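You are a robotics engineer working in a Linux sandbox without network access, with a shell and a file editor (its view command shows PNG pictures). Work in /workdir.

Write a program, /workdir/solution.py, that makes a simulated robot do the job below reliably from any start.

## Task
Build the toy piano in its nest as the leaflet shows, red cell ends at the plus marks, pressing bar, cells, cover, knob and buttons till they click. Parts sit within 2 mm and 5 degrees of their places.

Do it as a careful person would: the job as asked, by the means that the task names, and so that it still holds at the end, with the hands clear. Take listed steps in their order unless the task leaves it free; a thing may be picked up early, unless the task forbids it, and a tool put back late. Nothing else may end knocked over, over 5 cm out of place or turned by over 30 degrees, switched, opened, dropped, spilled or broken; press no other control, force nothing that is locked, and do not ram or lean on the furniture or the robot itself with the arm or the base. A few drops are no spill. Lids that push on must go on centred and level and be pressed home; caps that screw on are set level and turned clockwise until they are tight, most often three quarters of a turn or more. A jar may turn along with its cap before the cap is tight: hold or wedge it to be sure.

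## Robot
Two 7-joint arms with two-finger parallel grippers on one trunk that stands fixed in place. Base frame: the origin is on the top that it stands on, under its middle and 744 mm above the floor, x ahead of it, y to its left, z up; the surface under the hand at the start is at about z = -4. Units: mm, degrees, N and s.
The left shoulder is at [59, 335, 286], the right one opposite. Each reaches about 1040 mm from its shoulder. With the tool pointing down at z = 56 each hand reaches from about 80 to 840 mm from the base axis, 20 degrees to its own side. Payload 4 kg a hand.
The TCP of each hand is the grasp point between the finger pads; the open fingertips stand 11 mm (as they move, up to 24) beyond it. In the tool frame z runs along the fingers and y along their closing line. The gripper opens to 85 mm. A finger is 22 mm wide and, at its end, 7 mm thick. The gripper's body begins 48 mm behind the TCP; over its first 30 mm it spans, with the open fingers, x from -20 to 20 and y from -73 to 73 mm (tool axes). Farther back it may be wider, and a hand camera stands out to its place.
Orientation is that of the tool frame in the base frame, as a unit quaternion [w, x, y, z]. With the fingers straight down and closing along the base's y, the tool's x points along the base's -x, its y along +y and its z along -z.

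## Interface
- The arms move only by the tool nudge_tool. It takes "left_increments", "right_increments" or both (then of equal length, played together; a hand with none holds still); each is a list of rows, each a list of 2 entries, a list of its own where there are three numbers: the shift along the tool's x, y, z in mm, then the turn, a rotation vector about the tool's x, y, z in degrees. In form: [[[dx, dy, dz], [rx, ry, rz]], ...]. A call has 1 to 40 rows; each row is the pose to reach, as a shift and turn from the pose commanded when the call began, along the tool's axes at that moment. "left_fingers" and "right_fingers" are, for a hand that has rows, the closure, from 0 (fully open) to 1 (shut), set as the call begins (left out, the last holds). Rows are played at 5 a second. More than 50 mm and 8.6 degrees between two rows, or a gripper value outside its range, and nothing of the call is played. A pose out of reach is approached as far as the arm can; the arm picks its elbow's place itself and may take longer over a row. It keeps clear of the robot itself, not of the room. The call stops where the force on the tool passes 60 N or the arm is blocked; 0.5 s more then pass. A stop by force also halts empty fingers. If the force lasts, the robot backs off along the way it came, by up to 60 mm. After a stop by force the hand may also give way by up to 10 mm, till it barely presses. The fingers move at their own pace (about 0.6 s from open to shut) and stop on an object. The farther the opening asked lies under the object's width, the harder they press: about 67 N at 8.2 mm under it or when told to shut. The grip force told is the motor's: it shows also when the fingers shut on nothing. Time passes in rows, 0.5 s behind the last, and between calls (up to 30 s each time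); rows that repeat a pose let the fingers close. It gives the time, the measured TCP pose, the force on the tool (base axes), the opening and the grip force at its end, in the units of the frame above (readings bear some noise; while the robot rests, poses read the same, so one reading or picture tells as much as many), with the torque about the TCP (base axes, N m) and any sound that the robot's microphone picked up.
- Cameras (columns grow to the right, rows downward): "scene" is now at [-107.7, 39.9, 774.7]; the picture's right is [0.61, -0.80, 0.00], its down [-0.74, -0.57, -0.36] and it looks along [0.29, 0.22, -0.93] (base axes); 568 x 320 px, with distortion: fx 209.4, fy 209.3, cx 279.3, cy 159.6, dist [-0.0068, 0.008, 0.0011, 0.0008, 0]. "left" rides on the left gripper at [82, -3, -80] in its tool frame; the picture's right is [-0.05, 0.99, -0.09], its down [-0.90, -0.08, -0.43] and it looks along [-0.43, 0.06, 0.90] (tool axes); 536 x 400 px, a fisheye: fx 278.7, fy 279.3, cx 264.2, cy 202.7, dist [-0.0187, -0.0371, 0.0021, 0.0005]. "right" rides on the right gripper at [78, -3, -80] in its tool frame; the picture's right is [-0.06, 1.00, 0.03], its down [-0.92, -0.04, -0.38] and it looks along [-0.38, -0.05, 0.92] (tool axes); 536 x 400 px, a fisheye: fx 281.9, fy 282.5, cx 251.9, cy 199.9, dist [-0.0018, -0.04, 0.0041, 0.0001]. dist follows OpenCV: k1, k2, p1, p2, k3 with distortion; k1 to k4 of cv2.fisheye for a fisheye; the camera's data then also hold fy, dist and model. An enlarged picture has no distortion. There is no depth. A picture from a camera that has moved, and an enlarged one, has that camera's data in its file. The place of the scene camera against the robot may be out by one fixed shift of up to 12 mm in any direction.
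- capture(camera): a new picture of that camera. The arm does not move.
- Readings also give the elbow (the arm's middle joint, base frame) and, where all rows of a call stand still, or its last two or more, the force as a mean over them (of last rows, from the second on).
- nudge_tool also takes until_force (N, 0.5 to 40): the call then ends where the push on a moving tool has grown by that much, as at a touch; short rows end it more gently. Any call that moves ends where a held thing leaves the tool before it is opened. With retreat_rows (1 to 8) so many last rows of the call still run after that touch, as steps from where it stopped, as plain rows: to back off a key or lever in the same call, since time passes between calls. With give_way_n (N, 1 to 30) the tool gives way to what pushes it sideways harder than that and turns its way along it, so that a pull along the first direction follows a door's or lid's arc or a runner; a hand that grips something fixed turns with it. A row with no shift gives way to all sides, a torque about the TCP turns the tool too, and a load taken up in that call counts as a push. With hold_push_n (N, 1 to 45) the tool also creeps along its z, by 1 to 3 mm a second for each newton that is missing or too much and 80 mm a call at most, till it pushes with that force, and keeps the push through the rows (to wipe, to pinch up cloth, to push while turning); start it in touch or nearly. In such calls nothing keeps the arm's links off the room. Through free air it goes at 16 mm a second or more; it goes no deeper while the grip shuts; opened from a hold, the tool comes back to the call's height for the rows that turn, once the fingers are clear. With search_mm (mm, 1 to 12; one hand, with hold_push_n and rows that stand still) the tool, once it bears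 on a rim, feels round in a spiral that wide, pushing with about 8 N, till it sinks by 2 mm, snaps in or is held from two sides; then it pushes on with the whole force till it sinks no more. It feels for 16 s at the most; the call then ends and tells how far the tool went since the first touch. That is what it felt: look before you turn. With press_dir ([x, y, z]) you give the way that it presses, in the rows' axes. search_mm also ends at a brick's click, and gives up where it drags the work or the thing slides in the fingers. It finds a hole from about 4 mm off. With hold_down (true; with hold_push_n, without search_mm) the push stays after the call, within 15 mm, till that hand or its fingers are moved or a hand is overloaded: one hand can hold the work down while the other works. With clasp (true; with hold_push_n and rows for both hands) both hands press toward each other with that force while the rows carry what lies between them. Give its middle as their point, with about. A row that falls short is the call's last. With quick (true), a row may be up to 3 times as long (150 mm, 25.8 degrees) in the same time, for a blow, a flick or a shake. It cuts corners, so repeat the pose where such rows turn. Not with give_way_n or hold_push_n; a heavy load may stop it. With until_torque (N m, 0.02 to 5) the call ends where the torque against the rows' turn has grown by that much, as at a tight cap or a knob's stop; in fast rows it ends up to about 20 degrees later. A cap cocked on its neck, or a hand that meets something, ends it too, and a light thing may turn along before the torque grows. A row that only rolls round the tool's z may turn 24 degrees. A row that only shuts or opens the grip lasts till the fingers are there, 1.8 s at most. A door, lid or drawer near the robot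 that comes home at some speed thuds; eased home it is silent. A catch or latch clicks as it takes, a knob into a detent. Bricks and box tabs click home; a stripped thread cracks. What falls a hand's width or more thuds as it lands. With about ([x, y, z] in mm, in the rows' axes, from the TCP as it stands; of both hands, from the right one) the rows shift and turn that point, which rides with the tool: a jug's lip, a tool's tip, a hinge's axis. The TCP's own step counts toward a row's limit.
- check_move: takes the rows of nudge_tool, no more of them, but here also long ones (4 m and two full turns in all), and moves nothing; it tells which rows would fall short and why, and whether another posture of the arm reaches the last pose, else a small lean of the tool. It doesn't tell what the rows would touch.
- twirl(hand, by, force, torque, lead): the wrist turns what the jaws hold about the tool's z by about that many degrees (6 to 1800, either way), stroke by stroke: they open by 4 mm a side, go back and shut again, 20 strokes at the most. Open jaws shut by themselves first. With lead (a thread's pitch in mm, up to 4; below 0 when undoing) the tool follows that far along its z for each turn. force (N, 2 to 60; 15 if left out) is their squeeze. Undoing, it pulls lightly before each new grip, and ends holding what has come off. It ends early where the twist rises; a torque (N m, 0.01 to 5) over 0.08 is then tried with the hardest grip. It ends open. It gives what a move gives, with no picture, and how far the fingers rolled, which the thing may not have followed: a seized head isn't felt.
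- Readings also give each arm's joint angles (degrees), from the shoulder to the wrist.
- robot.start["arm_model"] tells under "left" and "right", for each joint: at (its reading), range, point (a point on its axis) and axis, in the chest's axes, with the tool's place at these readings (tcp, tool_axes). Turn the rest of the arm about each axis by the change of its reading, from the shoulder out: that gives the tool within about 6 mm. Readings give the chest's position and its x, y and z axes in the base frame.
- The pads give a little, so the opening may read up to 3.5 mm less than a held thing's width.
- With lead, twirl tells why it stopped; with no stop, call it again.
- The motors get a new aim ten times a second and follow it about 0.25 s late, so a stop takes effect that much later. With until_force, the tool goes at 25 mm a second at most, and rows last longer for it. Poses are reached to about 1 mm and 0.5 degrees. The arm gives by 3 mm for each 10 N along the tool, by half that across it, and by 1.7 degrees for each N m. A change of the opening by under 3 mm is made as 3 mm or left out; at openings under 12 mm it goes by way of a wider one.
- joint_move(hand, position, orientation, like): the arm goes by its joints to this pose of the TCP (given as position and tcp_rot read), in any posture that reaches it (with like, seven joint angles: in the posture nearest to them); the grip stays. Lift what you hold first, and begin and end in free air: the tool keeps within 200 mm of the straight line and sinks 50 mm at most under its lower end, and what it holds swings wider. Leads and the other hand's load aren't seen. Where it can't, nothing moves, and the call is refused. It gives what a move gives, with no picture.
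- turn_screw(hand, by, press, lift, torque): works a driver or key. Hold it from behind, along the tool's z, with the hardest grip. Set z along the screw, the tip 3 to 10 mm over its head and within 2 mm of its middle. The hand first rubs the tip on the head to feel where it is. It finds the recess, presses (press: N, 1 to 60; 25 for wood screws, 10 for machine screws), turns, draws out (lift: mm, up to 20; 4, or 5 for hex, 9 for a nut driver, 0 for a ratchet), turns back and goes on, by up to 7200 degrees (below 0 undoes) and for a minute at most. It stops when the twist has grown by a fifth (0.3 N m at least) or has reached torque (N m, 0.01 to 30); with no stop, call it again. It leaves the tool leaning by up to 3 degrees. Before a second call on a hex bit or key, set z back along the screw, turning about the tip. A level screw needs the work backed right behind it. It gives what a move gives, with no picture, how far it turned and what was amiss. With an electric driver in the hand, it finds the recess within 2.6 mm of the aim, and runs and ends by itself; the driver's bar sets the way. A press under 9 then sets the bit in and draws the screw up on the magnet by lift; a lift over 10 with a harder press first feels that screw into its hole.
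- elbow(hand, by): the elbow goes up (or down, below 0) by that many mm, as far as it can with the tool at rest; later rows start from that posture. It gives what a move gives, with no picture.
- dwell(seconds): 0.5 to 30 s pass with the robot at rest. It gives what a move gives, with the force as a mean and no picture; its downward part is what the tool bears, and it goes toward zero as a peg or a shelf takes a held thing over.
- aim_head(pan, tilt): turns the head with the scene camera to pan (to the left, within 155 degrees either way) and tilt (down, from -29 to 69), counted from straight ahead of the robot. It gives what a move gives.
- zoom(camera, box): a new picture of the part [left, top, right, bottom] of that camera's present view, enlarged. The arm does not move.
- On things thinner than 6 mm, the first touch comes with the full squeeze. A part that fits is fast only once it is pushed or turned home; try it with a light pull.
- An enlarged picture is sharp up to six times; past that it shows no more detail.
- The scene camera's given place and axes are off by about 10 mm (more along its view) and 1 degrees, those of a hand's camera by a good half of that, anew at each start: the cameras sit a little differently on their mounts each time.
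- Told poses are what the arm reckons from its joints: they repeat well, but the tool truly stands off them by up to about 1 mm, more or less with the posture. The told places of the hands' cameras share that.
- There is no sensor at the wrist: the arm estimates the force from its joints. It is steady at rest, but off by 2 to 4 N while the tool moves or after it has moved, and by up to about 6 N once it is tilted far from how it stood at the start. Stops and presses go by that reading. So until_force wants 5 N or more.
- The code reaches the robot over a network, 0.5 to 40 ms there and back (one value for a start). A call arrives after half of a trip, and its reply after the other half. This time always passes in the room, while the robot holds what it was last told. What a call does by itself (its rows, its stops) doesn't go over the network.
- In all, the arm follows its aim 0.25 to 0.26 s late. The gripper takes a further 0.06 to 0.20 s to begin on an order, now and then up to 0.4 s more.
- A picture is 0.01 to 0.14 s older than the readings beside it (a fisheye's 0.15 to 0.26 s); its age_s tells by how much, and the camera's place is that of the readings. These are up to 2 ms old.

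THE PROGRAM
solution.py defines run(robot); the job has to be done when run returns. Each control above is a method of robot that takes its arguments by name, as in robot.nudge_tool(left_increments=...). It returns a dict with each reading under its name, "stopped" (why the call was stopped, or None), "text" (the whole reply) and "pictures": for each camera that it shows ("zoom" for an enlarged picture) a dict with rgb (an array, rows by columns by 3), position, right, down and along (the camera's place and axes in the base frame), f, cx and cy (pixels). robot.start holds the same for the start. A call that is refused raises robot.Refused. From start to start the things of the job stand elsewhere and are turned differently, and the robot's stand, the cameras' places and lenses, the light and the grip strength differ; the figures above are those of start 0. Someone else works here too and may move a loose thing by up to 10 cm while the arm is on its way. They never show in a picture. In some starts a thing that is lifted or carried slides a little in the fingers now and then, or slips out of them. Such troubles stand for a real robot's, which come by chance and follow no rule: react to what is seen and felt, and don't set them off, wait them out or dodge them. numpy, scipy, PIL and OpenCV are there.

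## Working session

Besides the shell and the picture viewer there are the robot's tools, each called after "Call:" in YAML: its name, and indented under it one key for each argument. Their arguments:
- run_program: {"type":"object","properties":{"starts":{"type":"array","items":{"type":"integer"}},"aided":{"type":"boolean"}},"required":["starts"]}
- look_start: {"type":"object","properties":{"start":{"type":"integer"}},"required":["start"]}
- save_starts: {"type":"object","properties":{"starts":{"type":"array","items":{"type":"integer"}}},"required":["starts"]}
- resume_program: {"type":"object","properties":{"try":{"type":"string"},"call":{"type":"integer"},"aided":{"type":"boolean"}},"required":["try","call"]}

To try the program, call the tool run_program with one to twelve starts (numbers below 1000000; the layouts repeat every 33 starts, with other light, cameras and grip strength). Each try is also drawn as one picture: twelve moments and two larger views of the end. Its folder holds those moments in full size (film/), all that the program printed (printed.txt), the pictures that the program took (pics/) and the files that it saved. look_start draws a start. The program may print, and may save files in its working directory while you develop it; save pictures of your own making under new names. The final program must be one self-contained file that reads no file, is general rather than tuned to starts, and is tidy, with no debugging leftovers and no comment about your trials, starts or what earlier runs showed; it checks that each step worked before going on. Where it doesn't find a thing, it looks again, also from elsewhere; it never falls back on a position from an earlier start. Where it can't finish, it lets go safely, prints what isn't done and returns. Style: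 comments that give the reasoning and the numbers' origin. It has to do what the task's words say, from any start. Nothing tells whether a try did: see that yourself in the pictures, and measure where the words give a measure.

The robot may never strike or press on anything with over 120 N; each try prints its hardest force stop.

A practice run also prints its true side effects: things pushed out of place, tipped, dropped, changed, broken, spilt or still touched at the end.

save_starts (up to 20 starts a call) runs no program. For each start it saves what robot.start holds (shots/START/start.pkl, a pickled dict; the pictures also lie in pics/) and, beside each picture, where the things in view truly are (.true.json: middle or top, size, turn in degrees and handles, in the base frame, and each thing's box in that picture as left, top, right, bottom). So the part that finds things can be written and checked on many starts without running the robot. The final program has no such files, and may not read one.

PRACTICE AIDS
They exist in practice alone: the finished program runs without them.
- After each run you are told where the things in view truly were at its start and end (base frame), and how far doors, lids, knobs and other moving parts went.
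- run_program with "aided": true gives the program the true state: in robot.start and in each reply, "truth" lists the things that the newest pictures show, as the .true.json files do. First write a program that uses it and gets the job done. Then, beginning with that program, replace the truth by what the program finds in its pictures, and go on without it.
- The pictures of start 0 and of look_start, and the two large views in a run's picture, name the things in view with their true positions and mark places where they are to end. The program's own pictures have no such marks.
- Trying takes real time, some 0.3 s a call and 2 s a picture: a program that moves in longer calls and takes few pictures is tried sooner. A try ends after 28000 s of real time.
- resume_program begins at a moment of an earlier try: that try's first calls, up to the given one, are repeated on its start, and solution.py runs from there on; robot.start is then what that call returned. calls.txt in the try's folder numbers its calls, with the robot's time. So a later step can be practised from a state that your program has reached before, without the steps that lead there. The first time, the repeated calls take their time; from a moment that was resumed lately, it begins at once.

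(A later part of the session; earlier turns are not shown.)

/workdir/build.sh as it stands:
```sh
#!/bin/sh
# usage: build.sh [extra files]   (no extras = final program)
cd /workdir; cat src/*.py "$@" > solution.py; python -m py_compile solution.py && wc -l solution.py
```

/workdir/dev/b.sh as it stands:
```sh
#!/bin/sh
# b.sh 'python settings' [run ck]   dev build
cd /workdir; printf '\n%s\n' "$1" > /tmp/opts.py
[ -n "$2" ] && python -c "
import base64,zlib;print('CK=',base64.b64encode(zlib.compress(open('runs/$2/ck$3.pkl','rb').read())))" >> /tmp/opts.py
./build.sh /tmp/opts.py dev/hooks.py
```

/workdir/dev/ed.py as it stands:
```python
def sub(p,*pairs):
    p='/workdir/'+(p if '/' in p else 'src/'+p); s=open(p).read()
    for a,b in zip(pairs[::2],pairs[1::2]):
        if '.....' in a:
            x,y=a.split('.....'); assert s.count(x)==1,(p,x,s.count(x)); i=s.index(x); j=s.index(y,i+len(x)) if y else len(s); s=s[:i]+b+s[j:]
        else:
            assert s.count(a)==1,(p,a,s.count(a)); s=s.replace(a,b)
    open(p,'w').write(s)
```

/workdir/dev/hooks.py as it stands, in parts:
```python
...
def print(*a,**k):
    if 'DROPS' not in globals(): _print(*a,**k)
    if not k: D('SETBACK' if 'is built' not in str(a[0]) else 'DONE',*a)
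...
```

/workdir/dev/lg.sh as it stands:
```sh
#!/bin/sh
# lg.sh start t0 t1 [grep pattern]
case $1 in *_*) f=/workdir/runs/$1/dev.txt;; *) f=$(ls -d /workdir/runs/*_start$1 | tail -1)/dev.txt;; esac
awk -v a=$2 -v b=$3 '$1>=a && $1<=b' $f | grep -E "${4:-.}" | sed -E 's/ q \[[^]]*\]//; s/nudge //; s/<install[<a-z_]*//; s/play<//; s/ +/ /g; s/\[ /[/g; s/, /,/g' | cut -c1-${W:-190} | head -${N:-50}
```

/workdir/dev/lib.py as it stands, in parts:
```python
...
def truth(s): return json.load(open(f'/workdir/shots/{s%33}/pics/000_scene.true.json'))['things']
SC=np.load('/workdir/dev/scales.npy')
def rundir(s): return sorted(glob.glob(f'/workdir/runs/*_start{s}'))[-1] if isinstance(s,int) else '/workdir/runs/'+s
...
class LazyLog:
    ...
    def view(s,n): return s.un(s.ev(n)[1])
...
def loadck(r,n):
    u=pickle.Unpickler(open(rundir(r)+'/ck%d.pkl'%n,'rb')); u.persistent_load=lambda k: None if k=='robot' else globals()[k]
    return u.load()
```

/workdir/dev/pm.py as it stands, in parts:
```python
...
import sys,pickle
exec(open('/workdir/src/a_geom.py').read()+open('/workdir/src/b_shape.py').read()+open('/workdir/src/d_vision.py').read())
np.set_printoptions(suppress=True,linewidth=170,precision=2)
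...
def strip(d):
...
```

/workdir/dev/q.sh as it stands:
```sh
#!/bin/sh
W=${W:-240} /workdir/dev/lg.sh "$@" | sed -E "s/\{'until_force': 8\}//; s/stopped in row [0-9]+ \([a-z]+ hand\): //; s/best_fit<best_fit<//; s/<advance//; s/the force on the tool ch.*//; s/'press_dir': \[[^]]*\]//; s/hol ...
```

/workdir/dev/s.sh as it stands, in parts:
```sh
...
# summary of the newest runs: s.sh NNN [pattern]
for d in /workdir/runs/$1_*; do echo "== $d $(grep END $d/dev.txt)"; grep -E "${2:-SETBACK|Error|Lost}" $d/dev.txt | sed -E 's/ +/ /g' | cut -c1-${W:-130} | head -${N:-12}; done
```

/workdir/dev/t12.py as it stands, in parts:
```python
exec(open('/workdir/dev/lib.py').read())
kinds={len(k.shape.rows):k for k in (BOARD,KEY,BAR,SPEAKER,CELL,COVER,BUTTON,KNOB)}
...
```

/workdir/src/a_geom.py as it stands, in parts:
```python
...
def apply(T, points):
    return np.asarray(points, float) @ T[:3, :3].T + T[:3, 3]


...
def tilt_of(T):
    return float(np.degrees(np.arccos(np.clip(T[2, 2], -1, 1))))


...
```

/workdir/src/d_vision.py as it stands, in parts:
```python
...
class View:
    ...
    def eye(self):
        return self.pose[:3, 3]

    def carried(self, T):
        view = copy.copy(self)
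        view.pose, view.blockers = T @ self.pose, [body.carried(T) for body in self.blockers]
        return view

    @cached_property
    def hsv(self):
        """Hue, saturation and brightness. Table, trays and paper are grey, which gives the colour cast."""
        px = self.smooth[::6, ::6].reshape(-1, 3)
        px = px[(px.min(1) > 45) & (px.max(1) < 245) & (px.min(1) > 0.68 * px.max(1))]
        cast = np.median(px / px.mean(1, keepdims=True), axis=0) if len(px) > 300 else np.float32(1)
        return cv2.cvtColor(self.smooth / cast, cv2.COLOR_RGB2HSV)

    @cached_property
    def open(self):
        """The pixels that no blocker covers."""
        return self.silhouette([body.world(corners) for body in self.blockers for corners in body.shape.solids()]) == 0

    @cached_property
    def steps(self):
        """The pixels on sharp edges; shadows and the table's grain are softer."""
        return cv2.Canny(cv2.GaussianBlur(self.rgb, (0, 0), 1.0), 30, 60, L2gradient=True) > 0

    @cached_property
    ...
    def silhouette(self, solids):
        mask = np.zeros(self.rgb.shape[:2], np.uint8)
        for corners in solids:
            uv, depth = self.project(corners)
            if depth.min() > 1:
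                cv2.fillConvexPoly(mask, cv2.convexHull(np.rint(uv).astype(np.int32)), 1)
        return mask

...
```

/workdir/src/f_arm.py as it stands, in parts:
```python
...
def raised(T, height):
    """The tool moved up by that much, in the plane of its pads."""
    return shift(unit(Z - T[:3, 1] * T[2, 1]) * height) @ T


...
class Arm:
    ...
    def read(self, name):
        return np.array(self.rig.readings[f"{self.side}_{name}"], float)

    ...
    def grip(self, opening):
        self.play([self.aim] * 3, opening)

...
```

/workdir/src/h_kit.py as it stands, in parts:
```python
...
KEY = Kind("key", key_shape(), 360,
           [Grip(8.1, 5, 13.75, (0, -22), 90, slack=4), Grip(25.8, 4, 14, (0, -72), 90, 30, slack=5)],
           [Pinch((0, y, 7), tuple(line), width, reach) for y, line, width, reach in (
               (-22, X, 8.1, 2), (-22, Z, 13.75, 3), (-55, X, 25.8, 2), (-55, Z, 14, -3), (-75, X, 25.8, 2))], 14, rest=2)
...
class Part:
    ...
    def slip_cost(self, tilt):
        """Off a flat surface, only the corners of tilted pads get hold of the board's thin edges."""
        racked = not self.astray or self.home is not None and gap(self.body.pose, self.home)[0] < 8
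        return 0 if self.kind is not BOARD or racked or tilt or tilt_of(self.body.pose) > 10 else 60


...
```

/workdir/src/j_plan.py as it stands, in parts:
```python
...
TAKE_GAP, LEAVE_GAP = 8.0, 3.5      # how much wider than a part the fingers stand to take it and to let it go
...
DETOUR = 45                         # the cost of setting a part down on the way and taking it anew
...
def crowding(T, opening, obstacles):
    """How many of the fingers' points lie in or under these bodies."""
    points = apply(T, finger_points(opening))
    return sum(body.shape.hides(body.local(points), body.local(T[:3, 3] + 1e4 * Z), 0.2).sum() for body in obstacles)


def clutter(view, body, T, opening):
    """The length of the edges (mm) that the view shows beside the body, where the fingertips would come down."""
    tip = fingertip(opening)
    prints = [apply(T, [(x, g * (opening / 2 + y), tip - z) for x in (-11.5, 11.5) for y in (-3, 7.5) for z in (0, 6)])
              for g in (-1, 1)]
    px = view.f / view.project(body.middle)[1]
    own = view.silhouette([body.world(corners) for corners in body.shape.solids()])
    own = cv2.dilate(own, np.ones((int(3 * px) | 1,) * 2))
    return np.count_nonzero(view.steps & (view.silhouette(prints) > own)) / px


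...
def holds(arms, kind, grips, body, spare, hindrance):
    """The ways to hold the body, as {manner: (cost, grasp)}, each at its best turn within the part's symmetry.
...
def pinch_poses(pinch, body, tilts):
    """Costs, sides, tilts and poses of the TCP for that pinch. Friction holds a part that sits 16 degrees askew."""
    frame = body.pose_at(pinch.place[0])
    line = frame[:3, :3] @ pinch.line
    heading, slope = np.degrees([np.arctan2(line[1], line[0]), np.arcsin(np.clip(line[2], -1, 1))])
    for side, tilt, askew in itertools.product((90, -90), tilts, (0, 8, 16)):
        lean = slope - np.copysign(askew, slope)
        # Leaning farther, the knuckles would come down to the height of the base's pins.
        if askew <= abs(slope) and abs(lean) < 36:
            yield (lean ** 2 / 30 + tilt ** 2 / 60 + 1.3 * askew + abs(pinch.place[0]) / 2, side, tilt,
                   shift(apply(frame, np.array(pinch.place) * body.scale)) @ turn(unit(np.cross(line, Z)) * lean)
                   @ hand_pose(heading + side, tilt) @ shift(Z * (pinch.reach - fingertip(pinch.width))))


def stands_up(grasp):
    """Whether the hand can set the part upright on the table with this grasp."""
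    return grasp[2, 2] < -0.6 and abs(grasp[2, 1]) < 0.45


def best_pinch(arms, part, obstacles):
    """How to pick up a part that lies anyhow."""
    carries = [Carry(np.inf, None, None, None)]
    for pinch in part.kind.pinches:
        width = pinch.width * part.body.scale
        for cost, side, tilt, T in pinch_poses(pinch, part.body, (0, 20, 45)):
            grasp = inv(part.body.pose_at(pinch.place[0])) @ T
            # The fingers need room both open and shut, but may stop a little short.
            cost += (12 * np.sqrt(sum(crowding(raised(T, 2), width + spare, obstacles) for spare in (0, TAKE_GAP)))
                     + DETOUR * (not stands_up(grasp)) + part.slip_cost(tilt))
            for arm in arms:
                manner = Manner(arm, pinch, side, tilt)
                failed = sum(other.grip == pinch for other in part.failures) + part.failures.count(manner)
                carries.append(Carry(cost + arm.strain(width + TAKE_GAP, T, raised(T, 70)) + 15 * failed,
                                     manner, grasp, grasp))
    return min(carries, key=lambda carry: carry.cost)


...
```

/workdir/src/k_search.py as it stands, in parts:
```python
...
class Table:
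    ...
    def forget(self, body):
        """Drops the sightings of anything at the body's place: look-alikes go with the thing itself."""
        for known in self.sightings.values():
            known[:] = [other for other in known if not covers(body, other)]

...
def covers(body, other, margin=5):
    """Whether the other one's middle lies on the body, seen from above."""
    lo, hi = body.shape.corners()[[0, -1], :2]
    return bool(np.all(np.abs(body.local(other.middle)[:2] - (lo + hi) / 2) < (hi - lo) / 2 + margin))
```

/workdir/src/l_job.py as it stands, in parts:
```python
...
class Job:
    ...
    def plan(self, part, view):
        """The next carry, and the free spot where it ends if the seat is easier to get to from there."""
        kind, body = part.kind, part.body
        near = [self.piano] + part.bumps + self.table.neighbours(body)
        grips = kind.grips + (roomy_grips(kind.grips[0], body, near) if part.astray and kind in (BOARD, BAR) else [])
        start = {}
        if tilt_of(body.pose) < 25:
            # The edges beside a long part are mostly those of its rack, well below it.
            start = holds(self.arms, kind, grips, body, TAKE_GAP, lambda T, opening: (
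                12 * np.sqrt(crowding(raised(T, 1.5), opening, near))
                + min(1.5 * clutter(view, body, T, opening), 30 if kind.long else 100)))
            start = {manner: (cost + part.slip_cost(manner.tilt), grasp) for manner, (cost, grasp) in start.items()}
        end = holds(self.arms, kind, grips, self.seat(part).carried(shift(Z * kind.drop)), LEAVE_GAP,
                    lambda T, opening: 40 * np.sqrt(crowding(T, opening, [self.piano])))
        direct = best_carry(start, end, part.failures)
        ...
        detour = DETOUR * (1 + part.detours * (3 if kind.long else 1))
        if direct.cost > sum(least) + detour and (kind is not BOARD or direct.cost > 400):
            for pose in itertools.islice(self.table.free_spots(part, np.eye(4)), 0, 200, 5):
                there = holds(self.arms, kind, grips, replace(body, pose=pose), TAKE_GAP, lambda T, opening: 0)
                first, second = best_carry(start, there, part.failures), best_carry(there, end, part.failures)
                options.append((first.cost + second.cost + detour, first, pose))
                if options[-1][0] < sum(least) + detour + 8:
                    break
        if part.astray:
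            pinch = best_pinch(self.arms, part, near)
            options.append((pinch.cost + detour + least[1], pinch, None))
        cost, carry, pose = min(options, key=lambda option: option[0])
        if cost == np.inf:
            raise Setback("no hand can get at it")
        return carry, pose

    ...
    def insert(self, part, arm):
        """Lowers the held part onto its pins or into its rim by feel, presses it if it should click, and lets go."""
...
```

```bash
cd /workdir; cat > /tmp/e.py <<'EOF'
import sys; sys.path.insert(0,'/workdir/dev')
from ed import sub
sub('d_vision.py','''    @cached_property
    def grain(self):''','''    @cached_property
    def details(self):
        """The sharp edges, without those that run straight for 100 pixels (some 35 mm), as the rims of the flat trays do."""
        mask = cv2.dilate(np.uint8(self.steps), np.ones((2, 2)))
        lines = cv2.HoughLinesP(mask, 1, np.pi / 720, 70, minLineLength=100, maxLineGap=3)
        for line in () if lines is None else lines.reshape(-1, 2, 2).tolist():
            cv2.line(mask, *line, 0, 7)
        return self.steps & (mask > 0)

    @cached_property
    def grain(self):''')
sub('j_plan.py','''    """The length of the edges (mm) that the view shows beside the body, where the fingertips would come down."""''',
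'''    """A cost for the edges that the view shows beside the body, where the fingertips would come down.

    A few millimetres of a cradle outweigh a detour. The edges beside a long part are mostly those of its rack, well below it.
    """''',
'''    return np.count_nonzero(view.steps & (view.silhouette(prints) > own)) / px
''','''    steps, details = (np.count_nonzero(edges & (view.silhouette(prints) > own)) / px for edges in (view.steps, view.details))
    return min(1.5 * steps + 22 * np.sqrt(details), 30 if body.size > 150 else 200)
''',
'''    for side, tilt, askew in itertools.product((90, -90), tilts, (0, 8, 16)):
        lean = slope - np.copysign(askew, slope)
''','''    for side, tilt, askew in itertools.product((90, -90), tilts, (0, 8, -8, 16)):
        lean = slope - askew * np.copysign(1, slope)
''',
'''        if askew <= abs(slope) and abs(lean) < 36:
            yield (lean ** 2 / 30 + tilt ** 2 / 60 + 1.3 * askew + abs''','''        if askew <= max(abs(slope), 8) and abs(lean) < 36:
            yield (lean ** 2 / 30 + tilt ** 2 / 60 + 1.3 * abs(askew) + abs''',
'def best_pinch(arms, part, obstacles):','def best_pinch(arms, part, obstacles, seen):',
'''    """How to pick up a part that lies anyhow."""''','''    """How to pick up a part that lies anyhow. seen(T, opening) gives the cost of what a picture shows in the way."""''',
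'''+ DETOUR * (not stands_up(grasp)) + part.slip_cost(tilt))''','''+ seen(T, width + TAKE_GAP) + DETOUR * (not stands_up(grasp)) + part.slip_cost(tilt))''')
sub('l_job.py','''        start = {}
        if tilt_of(body.pose) < 25:.....            start = {manner''','''
        def seen(T, opening):
            """On the piano, its model tells better than a picture what is in the way."""
            return 0 if covers(self.piano, body, -15) else clutter(view, body, T, opening)

        start = {}
        if tilt_of(body.pose) < 25:
            start = holds(self.arms, kind, grips, body, TAKE_GAP,
                          lambda T, opening: 12 * np.sqrt(crowding(raised(T, 1.5), opening, near)) + seen(T, opening))
''',
'''        if part.astray:
            pinch = best_pinch(self.arms, part, near)''','''        if part.astray or not start:
            pinch = best_pinch(self.arms, part, near, seen)''')
EOF
python /tmp/e.py; cat > dev/t13.py <<'EOF'
# replan: t13.py run [name-substring] -> compares the logged PLAN lines with the present planner
exec(open('/workdir/dev/lib.py').read())
import re
r=sys.argv[1]; pat=sys.argv[2] if len(sys.argv)>2 else ''
L=LazyLog(r); ck=None
lines=open(rundir(r)+'/dev.txt').read().split('\n')
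for i,l in enumerate(lines):
    if (m:=re.search(r'TRY ck(\d+) (.*?) ?(astray)?$',l)): ck,name=int(m[1]),m[2].strip()
    if (m:=re.search(r'fit#(\d+) \S*inspect\S* \[(\d+)',l)) or (m:=re.search(r'FALLEN #(\d+) .*? \[(\d+)',l)): fi,vi=int(m[1]),int(m[2])
    if ' PLAN ' in l and re.search(pat,name):
        job=loadck(r,ck); p=[p for p in job.parts if p.name==name][0]
        for k,v in Part('',KEY,None).__dict__.items(): p.__dict__.setdefault(k,v)
        if not p.located: p.bumps=[]
        p.body=L[fi][2]; job.table.forget(p.body); t=time.time()
        try:
            c,s=job.plan(p,L.view(vi))[:2]; m=c.manner
            new='%s %s %s %s %s %s %.0f %s'%(m.arm.side,type(m.grip).__name__,np.array(m.grip.place),getattr(m.grip,'width',''),m.heading,m.tilt,c.cost,'' if s is None else 'ASIDE')
        except Setback as e: new=str(e)
        old=re.sub(r"\('ASIDE.*",'ASIDE',l.split(' tilt ')[1].split(' ',1)[1]); nxt=[x for x in lines[i+1:] if 'TRY' in x or 'SETBACK' in x][:1]
        sq=lambda s: re.sub(' +',' ',s).strip()
        if sq(old).split()[:-1]!=sq(new).split()[:-1] or 'SETBACK' in ''.join(nxt): print(r,l[:6],name,'v%d'%vi,'|',sq(old),'->',sq(new),'| '+nxt[0].split(': ')[-1][:25] if 'SETBACK' in ''.join(nxt) else '','%.1fs'%(time.time()-t))
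EOF
(for s in 100 102 104; do python dev/t13.py 030_start$s 'cell|knob|button|speaker|key$'; done) > /tmp/a.txt & (for s in 108 129 131; do python dev/t13.py 030_start$s 'cell|knob|button|speaker|key$'; done) > /tmp/b.txt; wait; cat /tmp/a.txt /tmp/b.txt | cut -c5-
```

```text
start100  501.5 blue key v91 | left Grip [ 0 -22] 8.1 90 13 8 -> left Grip [ 0 -22] 8.1 90 13 8 | it slipped out of the fin 0.1s
start100  761.9 cell 1 v140 | right Grip [0 0] 14.3 180 0 0 -> right Grip [0 0] 14.3 180 0 0 | it slipped out of the fin 0.4s
start100  793.5 cell 1 v144 | right Pinch [0 0 0] 14.3 90 0 0 -> right Pinch [-10 0 0] 14.3 90 0 5 | the fingers met something 4.3s
start100  830.1 cell 1 v148 | right Pinch [0 0 0] 50.4 90 0 0 -> right Pinch [-20 0 0] 14.3 90 0 10 | it slipped out of the fin 4.7s
start100  871.6 cell 1 v152 | right Pinch [-10 0 0] 14.3 90 0 5 -> right Pinch [-20 0 0] 14.3 90 0 10 | the fingers met something 4.6s
start100  906.5 cell 1 v156 | right Pinch [10 0 0] 14.3 90 0 5 -> left Grip [0 0] 50.4 90 40 145 ASIDE | the fingers met something 4.9s
start100  943.2 cell 1 v160 | right Pinch [0 0 0] 50.4 -90 0 15 -> right Pinch [-20 0 0] 14.3 90 0 141 | the fingers met something 5.2s
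start100  981.6 cell 1 v164 | left Grip [0 0] 14.3 180 30 231 -> right Pinch [-20 0 0] 14.3 -90 20 164 | the fingers met something 5.1s
start100 1052.0 cell 1 v168 | right Pinch [20 0 0] 14.3 90 0 144 -> left Grip [-20 0] 14.3 180 30 283 | the fingers met something 5.3s
start100 1089.3 cell 1 v172 | left Grip [0 0] 14.3 180 20 264 -> left Grip [-20 0] 14.3 180 30 291 | the fingers met something 5.6s
start100 1154.5 cell 1 v176 | left Grip [-20 0] 14.3 180 30 305 -> left Grip [-20 0] 14.3 180 30 299 | it slipped out of the fin 5.9s
start100 1227.3 cell 1 v180 | right Pinch [-20 0 0] 14.3 90 0 10 -> left Grip [0 0] 14.3 0 13 137  1.9s
start100 1624.7 green button v230 | right Grip [0 0] 17.9 0 0 0 -> right Grip [0 0] 17.9 0 0 0 | it slipped out of the fin 0.7s
start102  372.2 yellow key v61 | right Grip [ 0 -22] 8.1 90 0 0 -> left Grip [ 0 -22] 8.1 90 0 0  0.2s
start102  736.1 cell 1 v145 | right Grip [0 0] 14.3 0 0 73 -> right Grip [-20 0] 14.3 0 0 52 ASIDE | the fingers met something 2.4s
start102  900.0 cell 3 v161 | right Grip [0 0] 14.3 0 0 55 -> right Grip [20 0] 14.3 0 0 40 ASIDE | the fingers met something 2.2s
start104  697.0 cell 3 v147 | left Grip [0 0] 14.3 180 13 16 -> left Grip [0 0] 14.3 180 20 20 | the fingers met something 0.3s
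start104  720.9 cell 3 v149 | right Grip [0 0] 50.4 270 0 46 ASIDE -> right Grip [0 0] 50.4 90 0 46 ASIDE  2.5s
start108  342.1 orange key v50 | right Grip [ 0 -22] 8.1 90 0 34 -> right Grip [ 0 -22] 8.1 90 0 145 | it does not lie as it was 1.2s
start108  728.4 speaker v130 | left Grip [0 0] 39.6 0 0 10 -> left Grip [0 0] 39.6 0 0 10 | it jams above its seat 0.7s
start108  883.7 cell 1 v147 | right Grip [0 0] 14.3 180 0 43 -> right Grip [0 0] 50.4 90 0 40 ASIDE  2.4s
start108  920.4 cell 2 v153 | right Grip [0 0] 14.3 180 0 54 -> right Grip [-20 0] 14.3 0 0 44 ASIDE | the fingers met something 2.5s
start108  949.4 cell 2 v155 | left Grip [-20 0] 14.3 0 0 40 ASIDE -> left Grip [-20 0] 14.3 0 0 46 ASIDE  2.6s
start108 1023.0 cell 3 v166 | left Grip [0 0] 14.3 0 0 33 -> left Grip [0 0] 50.4 90 0 40 ASIDE  2.4s
start129  727.9 cell 1 v140 | right Grip [0 0] 14.3 180 0 44 -> right Grip [20 0] 14.3 0 0 40 ASIDE | the fingers closed to 20. 2.7s
start129  761.6 cell 1 v142 | left Grip [20 0] 14.3 0 13 57 ASIDE -> right Grip [20 0] 14.3 0 13 56 ASIDE  2.6s
start131  738.1 cell 2 v144 | left Grip [0 0] 14.3 0 0 8 -> left Grip [0 0] 14.3 0 0 59 | the fingers met something 0.3s
start131  864.4 cell 3 v154 | left Grip [0 0] 14.3 180 0 33 -> left Grip [-20 0] 14.3 180 0 49 ASIDE  2.5s
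```

```bash
cd /workdir; cat > /tmp/e.py <<'EOF'
import sys; sys.path.insert(0,'/workdir/dev')
from ed import sub
sub('j_plan.py','''    prints = [apply(T, [(x, g * (opening / 2 + y), tip - z) for x in (-11.5, 11.5) for y in (-3, 7.5) for z in (0, 6)])
              for g in (-1, 1)]''','''    profile = ((11.5, -3, 0), (11.5, 7.5, 0), (11.5, -3, 8), (11.5, 7.5, 8), (8.5, 11.5, 8))
    prints = [apply(T, [(a * x, g * (opening / 2 + y), tip - z) for a in (-1, 1) for x, y, z in profile]) for g in (-1, 1)]''')
EOF
python /tmp/e.py; python dev/t13.py 030_start104 cell;  python dev/t13.py 030_start131 'cell|key$'; python dev/t13.py 030_start117 'red key'; W=150 N=14 dev/q.sh 030_start108 342 360 'fit|PLAN|SETB|spot .* orange key';  W=150 N=14 dev/q.sh 030_start117 305 330 'fit|PLAN|SETB|spot .* orange key'; W=150 N=14 dev/q.sh 030_start117 400 425 'fit|PLAN|SETB|spot .* green key'
```

```text
030_start104  697.0 cell 3 v147 | left Grip [0 0] 14.3 180 13 16 -> left Grip [0 0] 14.3 180 20 56 | the fingers met something 0.4s
030_start104  720.9 cell 3 v149 | right Grip [0 0] 50.4 270 0 46 ASIDE -> right Grip [0 0] 50.4 90 0 46 ASIDE  2.6s
030_start131  703.3 cell 1 v138 | left Grip [0 0] 14.3 0 0 15 -> left Grip [0 0] 50.4 90 0 40 ASIDE  2.7s
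030_start131  738.1 cell 2 v144 | left Grip [0 0] 14.3 0 0 8 -> left Grip [20 0] 14.3 0 0 40 ASIDE | the fingers met something 2.7s
030_start131  864.4 cell 3 v154 | left Grip [0 0] 14.3 180 0 33 -> left Grip [-20 0] 14.3 180 0 58 ASIDE  2.5s
030_start117  264.0 red key v48 | left Grip [ 0 -72] 25.8 270 13 93 -> left Pinch [ 0 -55 7] 25.8 -90 0 12  0.2s
 342.1 spot 50 orange key 0.92[284 -76] 0.92[284 -76]
 342.1 spot 50 orange key 0.92[284 -76]
 342.1 fit#102 inspect [50] sc 0.92 n 303 d [-0.01 0.21 -0.77] [-0. 0.04 -0. ] s 1.007
 342.1 PLAN orange key [283.8 -75.5 5.99] tilt 1 right Grip [0 -22] 8.1 90 0 34 
 348.9 fit#104 take [50,51] sc 0.56 n 574 d [0. -0.05 0.26] [0. -0. -0.] s 1.007
 348.9 fit#105 take [50,51] sc 0.56 n 574 d [0.04 0.01 -0.06] [-0. -0.24 0. ] s 1.007
 348.9 fit#106 second_opinion [50,51] sc 0.52 n 547 d [-0.11 -0.21 0.04] [-0.37 0.72 -0.06] s 1.007
 348.9 fit#107 take [51] sc 0.18 n 269 d [-0.49 -0.84 0.06] [0.02 -0. -0.02] s 1.007
 348.9 SETBACK orange key: it does not lie as it was seen
 309.5 spot 58 orange key 0.93[157 423] 0.93[157 423]
 309.5 spot 58 orange key 0.93[157 423]
 309.5 fit#110 inspect [58] sc 0.93 n 274 d [0.01 0.17 -1.5 ] [-0.04 -0.04 0. ] s 0.930
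 309.5 PLAN orange key [157.49 423.21 2.04] tilt 1 left Grip [0 -22] 8.1 270 20 60 
 314.7 fit#112 take [58,59] sc 0.46 n 574 d [-0. 0. 0.01] [-0. -0. 0.] s 0.930
 314.7 fit#113 take [58,59] sc 0.46 n 573 d [-0. 0. 0.04] [0.04 0.03 -0. ] s 0.930
 314.7 fit#114 second_opinion [58,59] sc 0.46 n 574 d [0.06 0.01 -1.08] [-1.11 -0.31 0.09] s 0.930
 314.7 fit#115 take [59] sc 0.03 n 300 d [0.26 0.19 0. ] [0. 0. -0.02] s 0.930
 314.7 SETBACK orange key: it does not lie as it was seen
 328.5 spot 60 orange key 0.86[216 408]
 328.5 spot 60 orange key 0.87[216 408]
 328.5 fit#117 inspect [60] sc 0.91 n 329 d [0.46 0.21 -1.4 ] [0.01 -0. 0. ] s 0.930
 328.5 PLAN orange key [216.94 407.95 2.06] tilt 2 left Grip [0 -22] 8.1 90 -13 62 
 402.8 spot 80 green key 0.89[526 585] 0.89[526 585]
 402.8 spot 80 green key 0.87[526 585]
 402.8 fit#157 inspect [80] sc 0.88 n 276 d [0.01 -0.2 -1.38] [-2.85 -0.22 0.06] s 0.930
 402.8 PLAN green key [526.21 585.17 4.13] tilt 2 left Grip [0 -22] 8.1 90 0 37 
 412.9 fit#159 take [80,81] sc 0.61 n 579 d [0.05 -0.15 1.55] [0. 0. 0.] s 0.930
 412.9 fit#160 take [80,81] sc 0.54 n 618 d [-0.2 0.54 0.36] [0.14 6.43 -0.49] s 0.930
 412.9 fit#161 second_opinion [80,81] sc 0.55 n 608 d [-0.11 -0.56 -0.86] [-0.18 3.26 -0.41] s 0.930
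 412.9 fit#162 take [81] sc 0.59 n 301 d [0.01 -0.04 -0.04] [-0.08 -0.02 0.13] s 0.930
 412.9 SETBACK green key: it does not lie as it was seen
 422.6 spot 82 green key 0.87[526 586] 0.88[526 585]
 422.6 spot 82 green key 0.87[526 586]
 422.6 fit#164 inspect [82] sc 0.87 n 275 d [0.31 0.03 -0.28] [-0.06 -1.98 0.06] s 0.930
 422.6 PLAN green key [526.21 585.51 3.89] tilt 3 left Grip [0 -22] 8.1 270 0 10 
```

```bash
cd /workdir; rm -rf runs/00[0-9]_* runs/01[0-3]_*/pics; dev/b.sh 'UPTO=2
DROPS=["board","strip"]
SHARE=(0.2,0.97)'
```

```text
2686 solution.py
```

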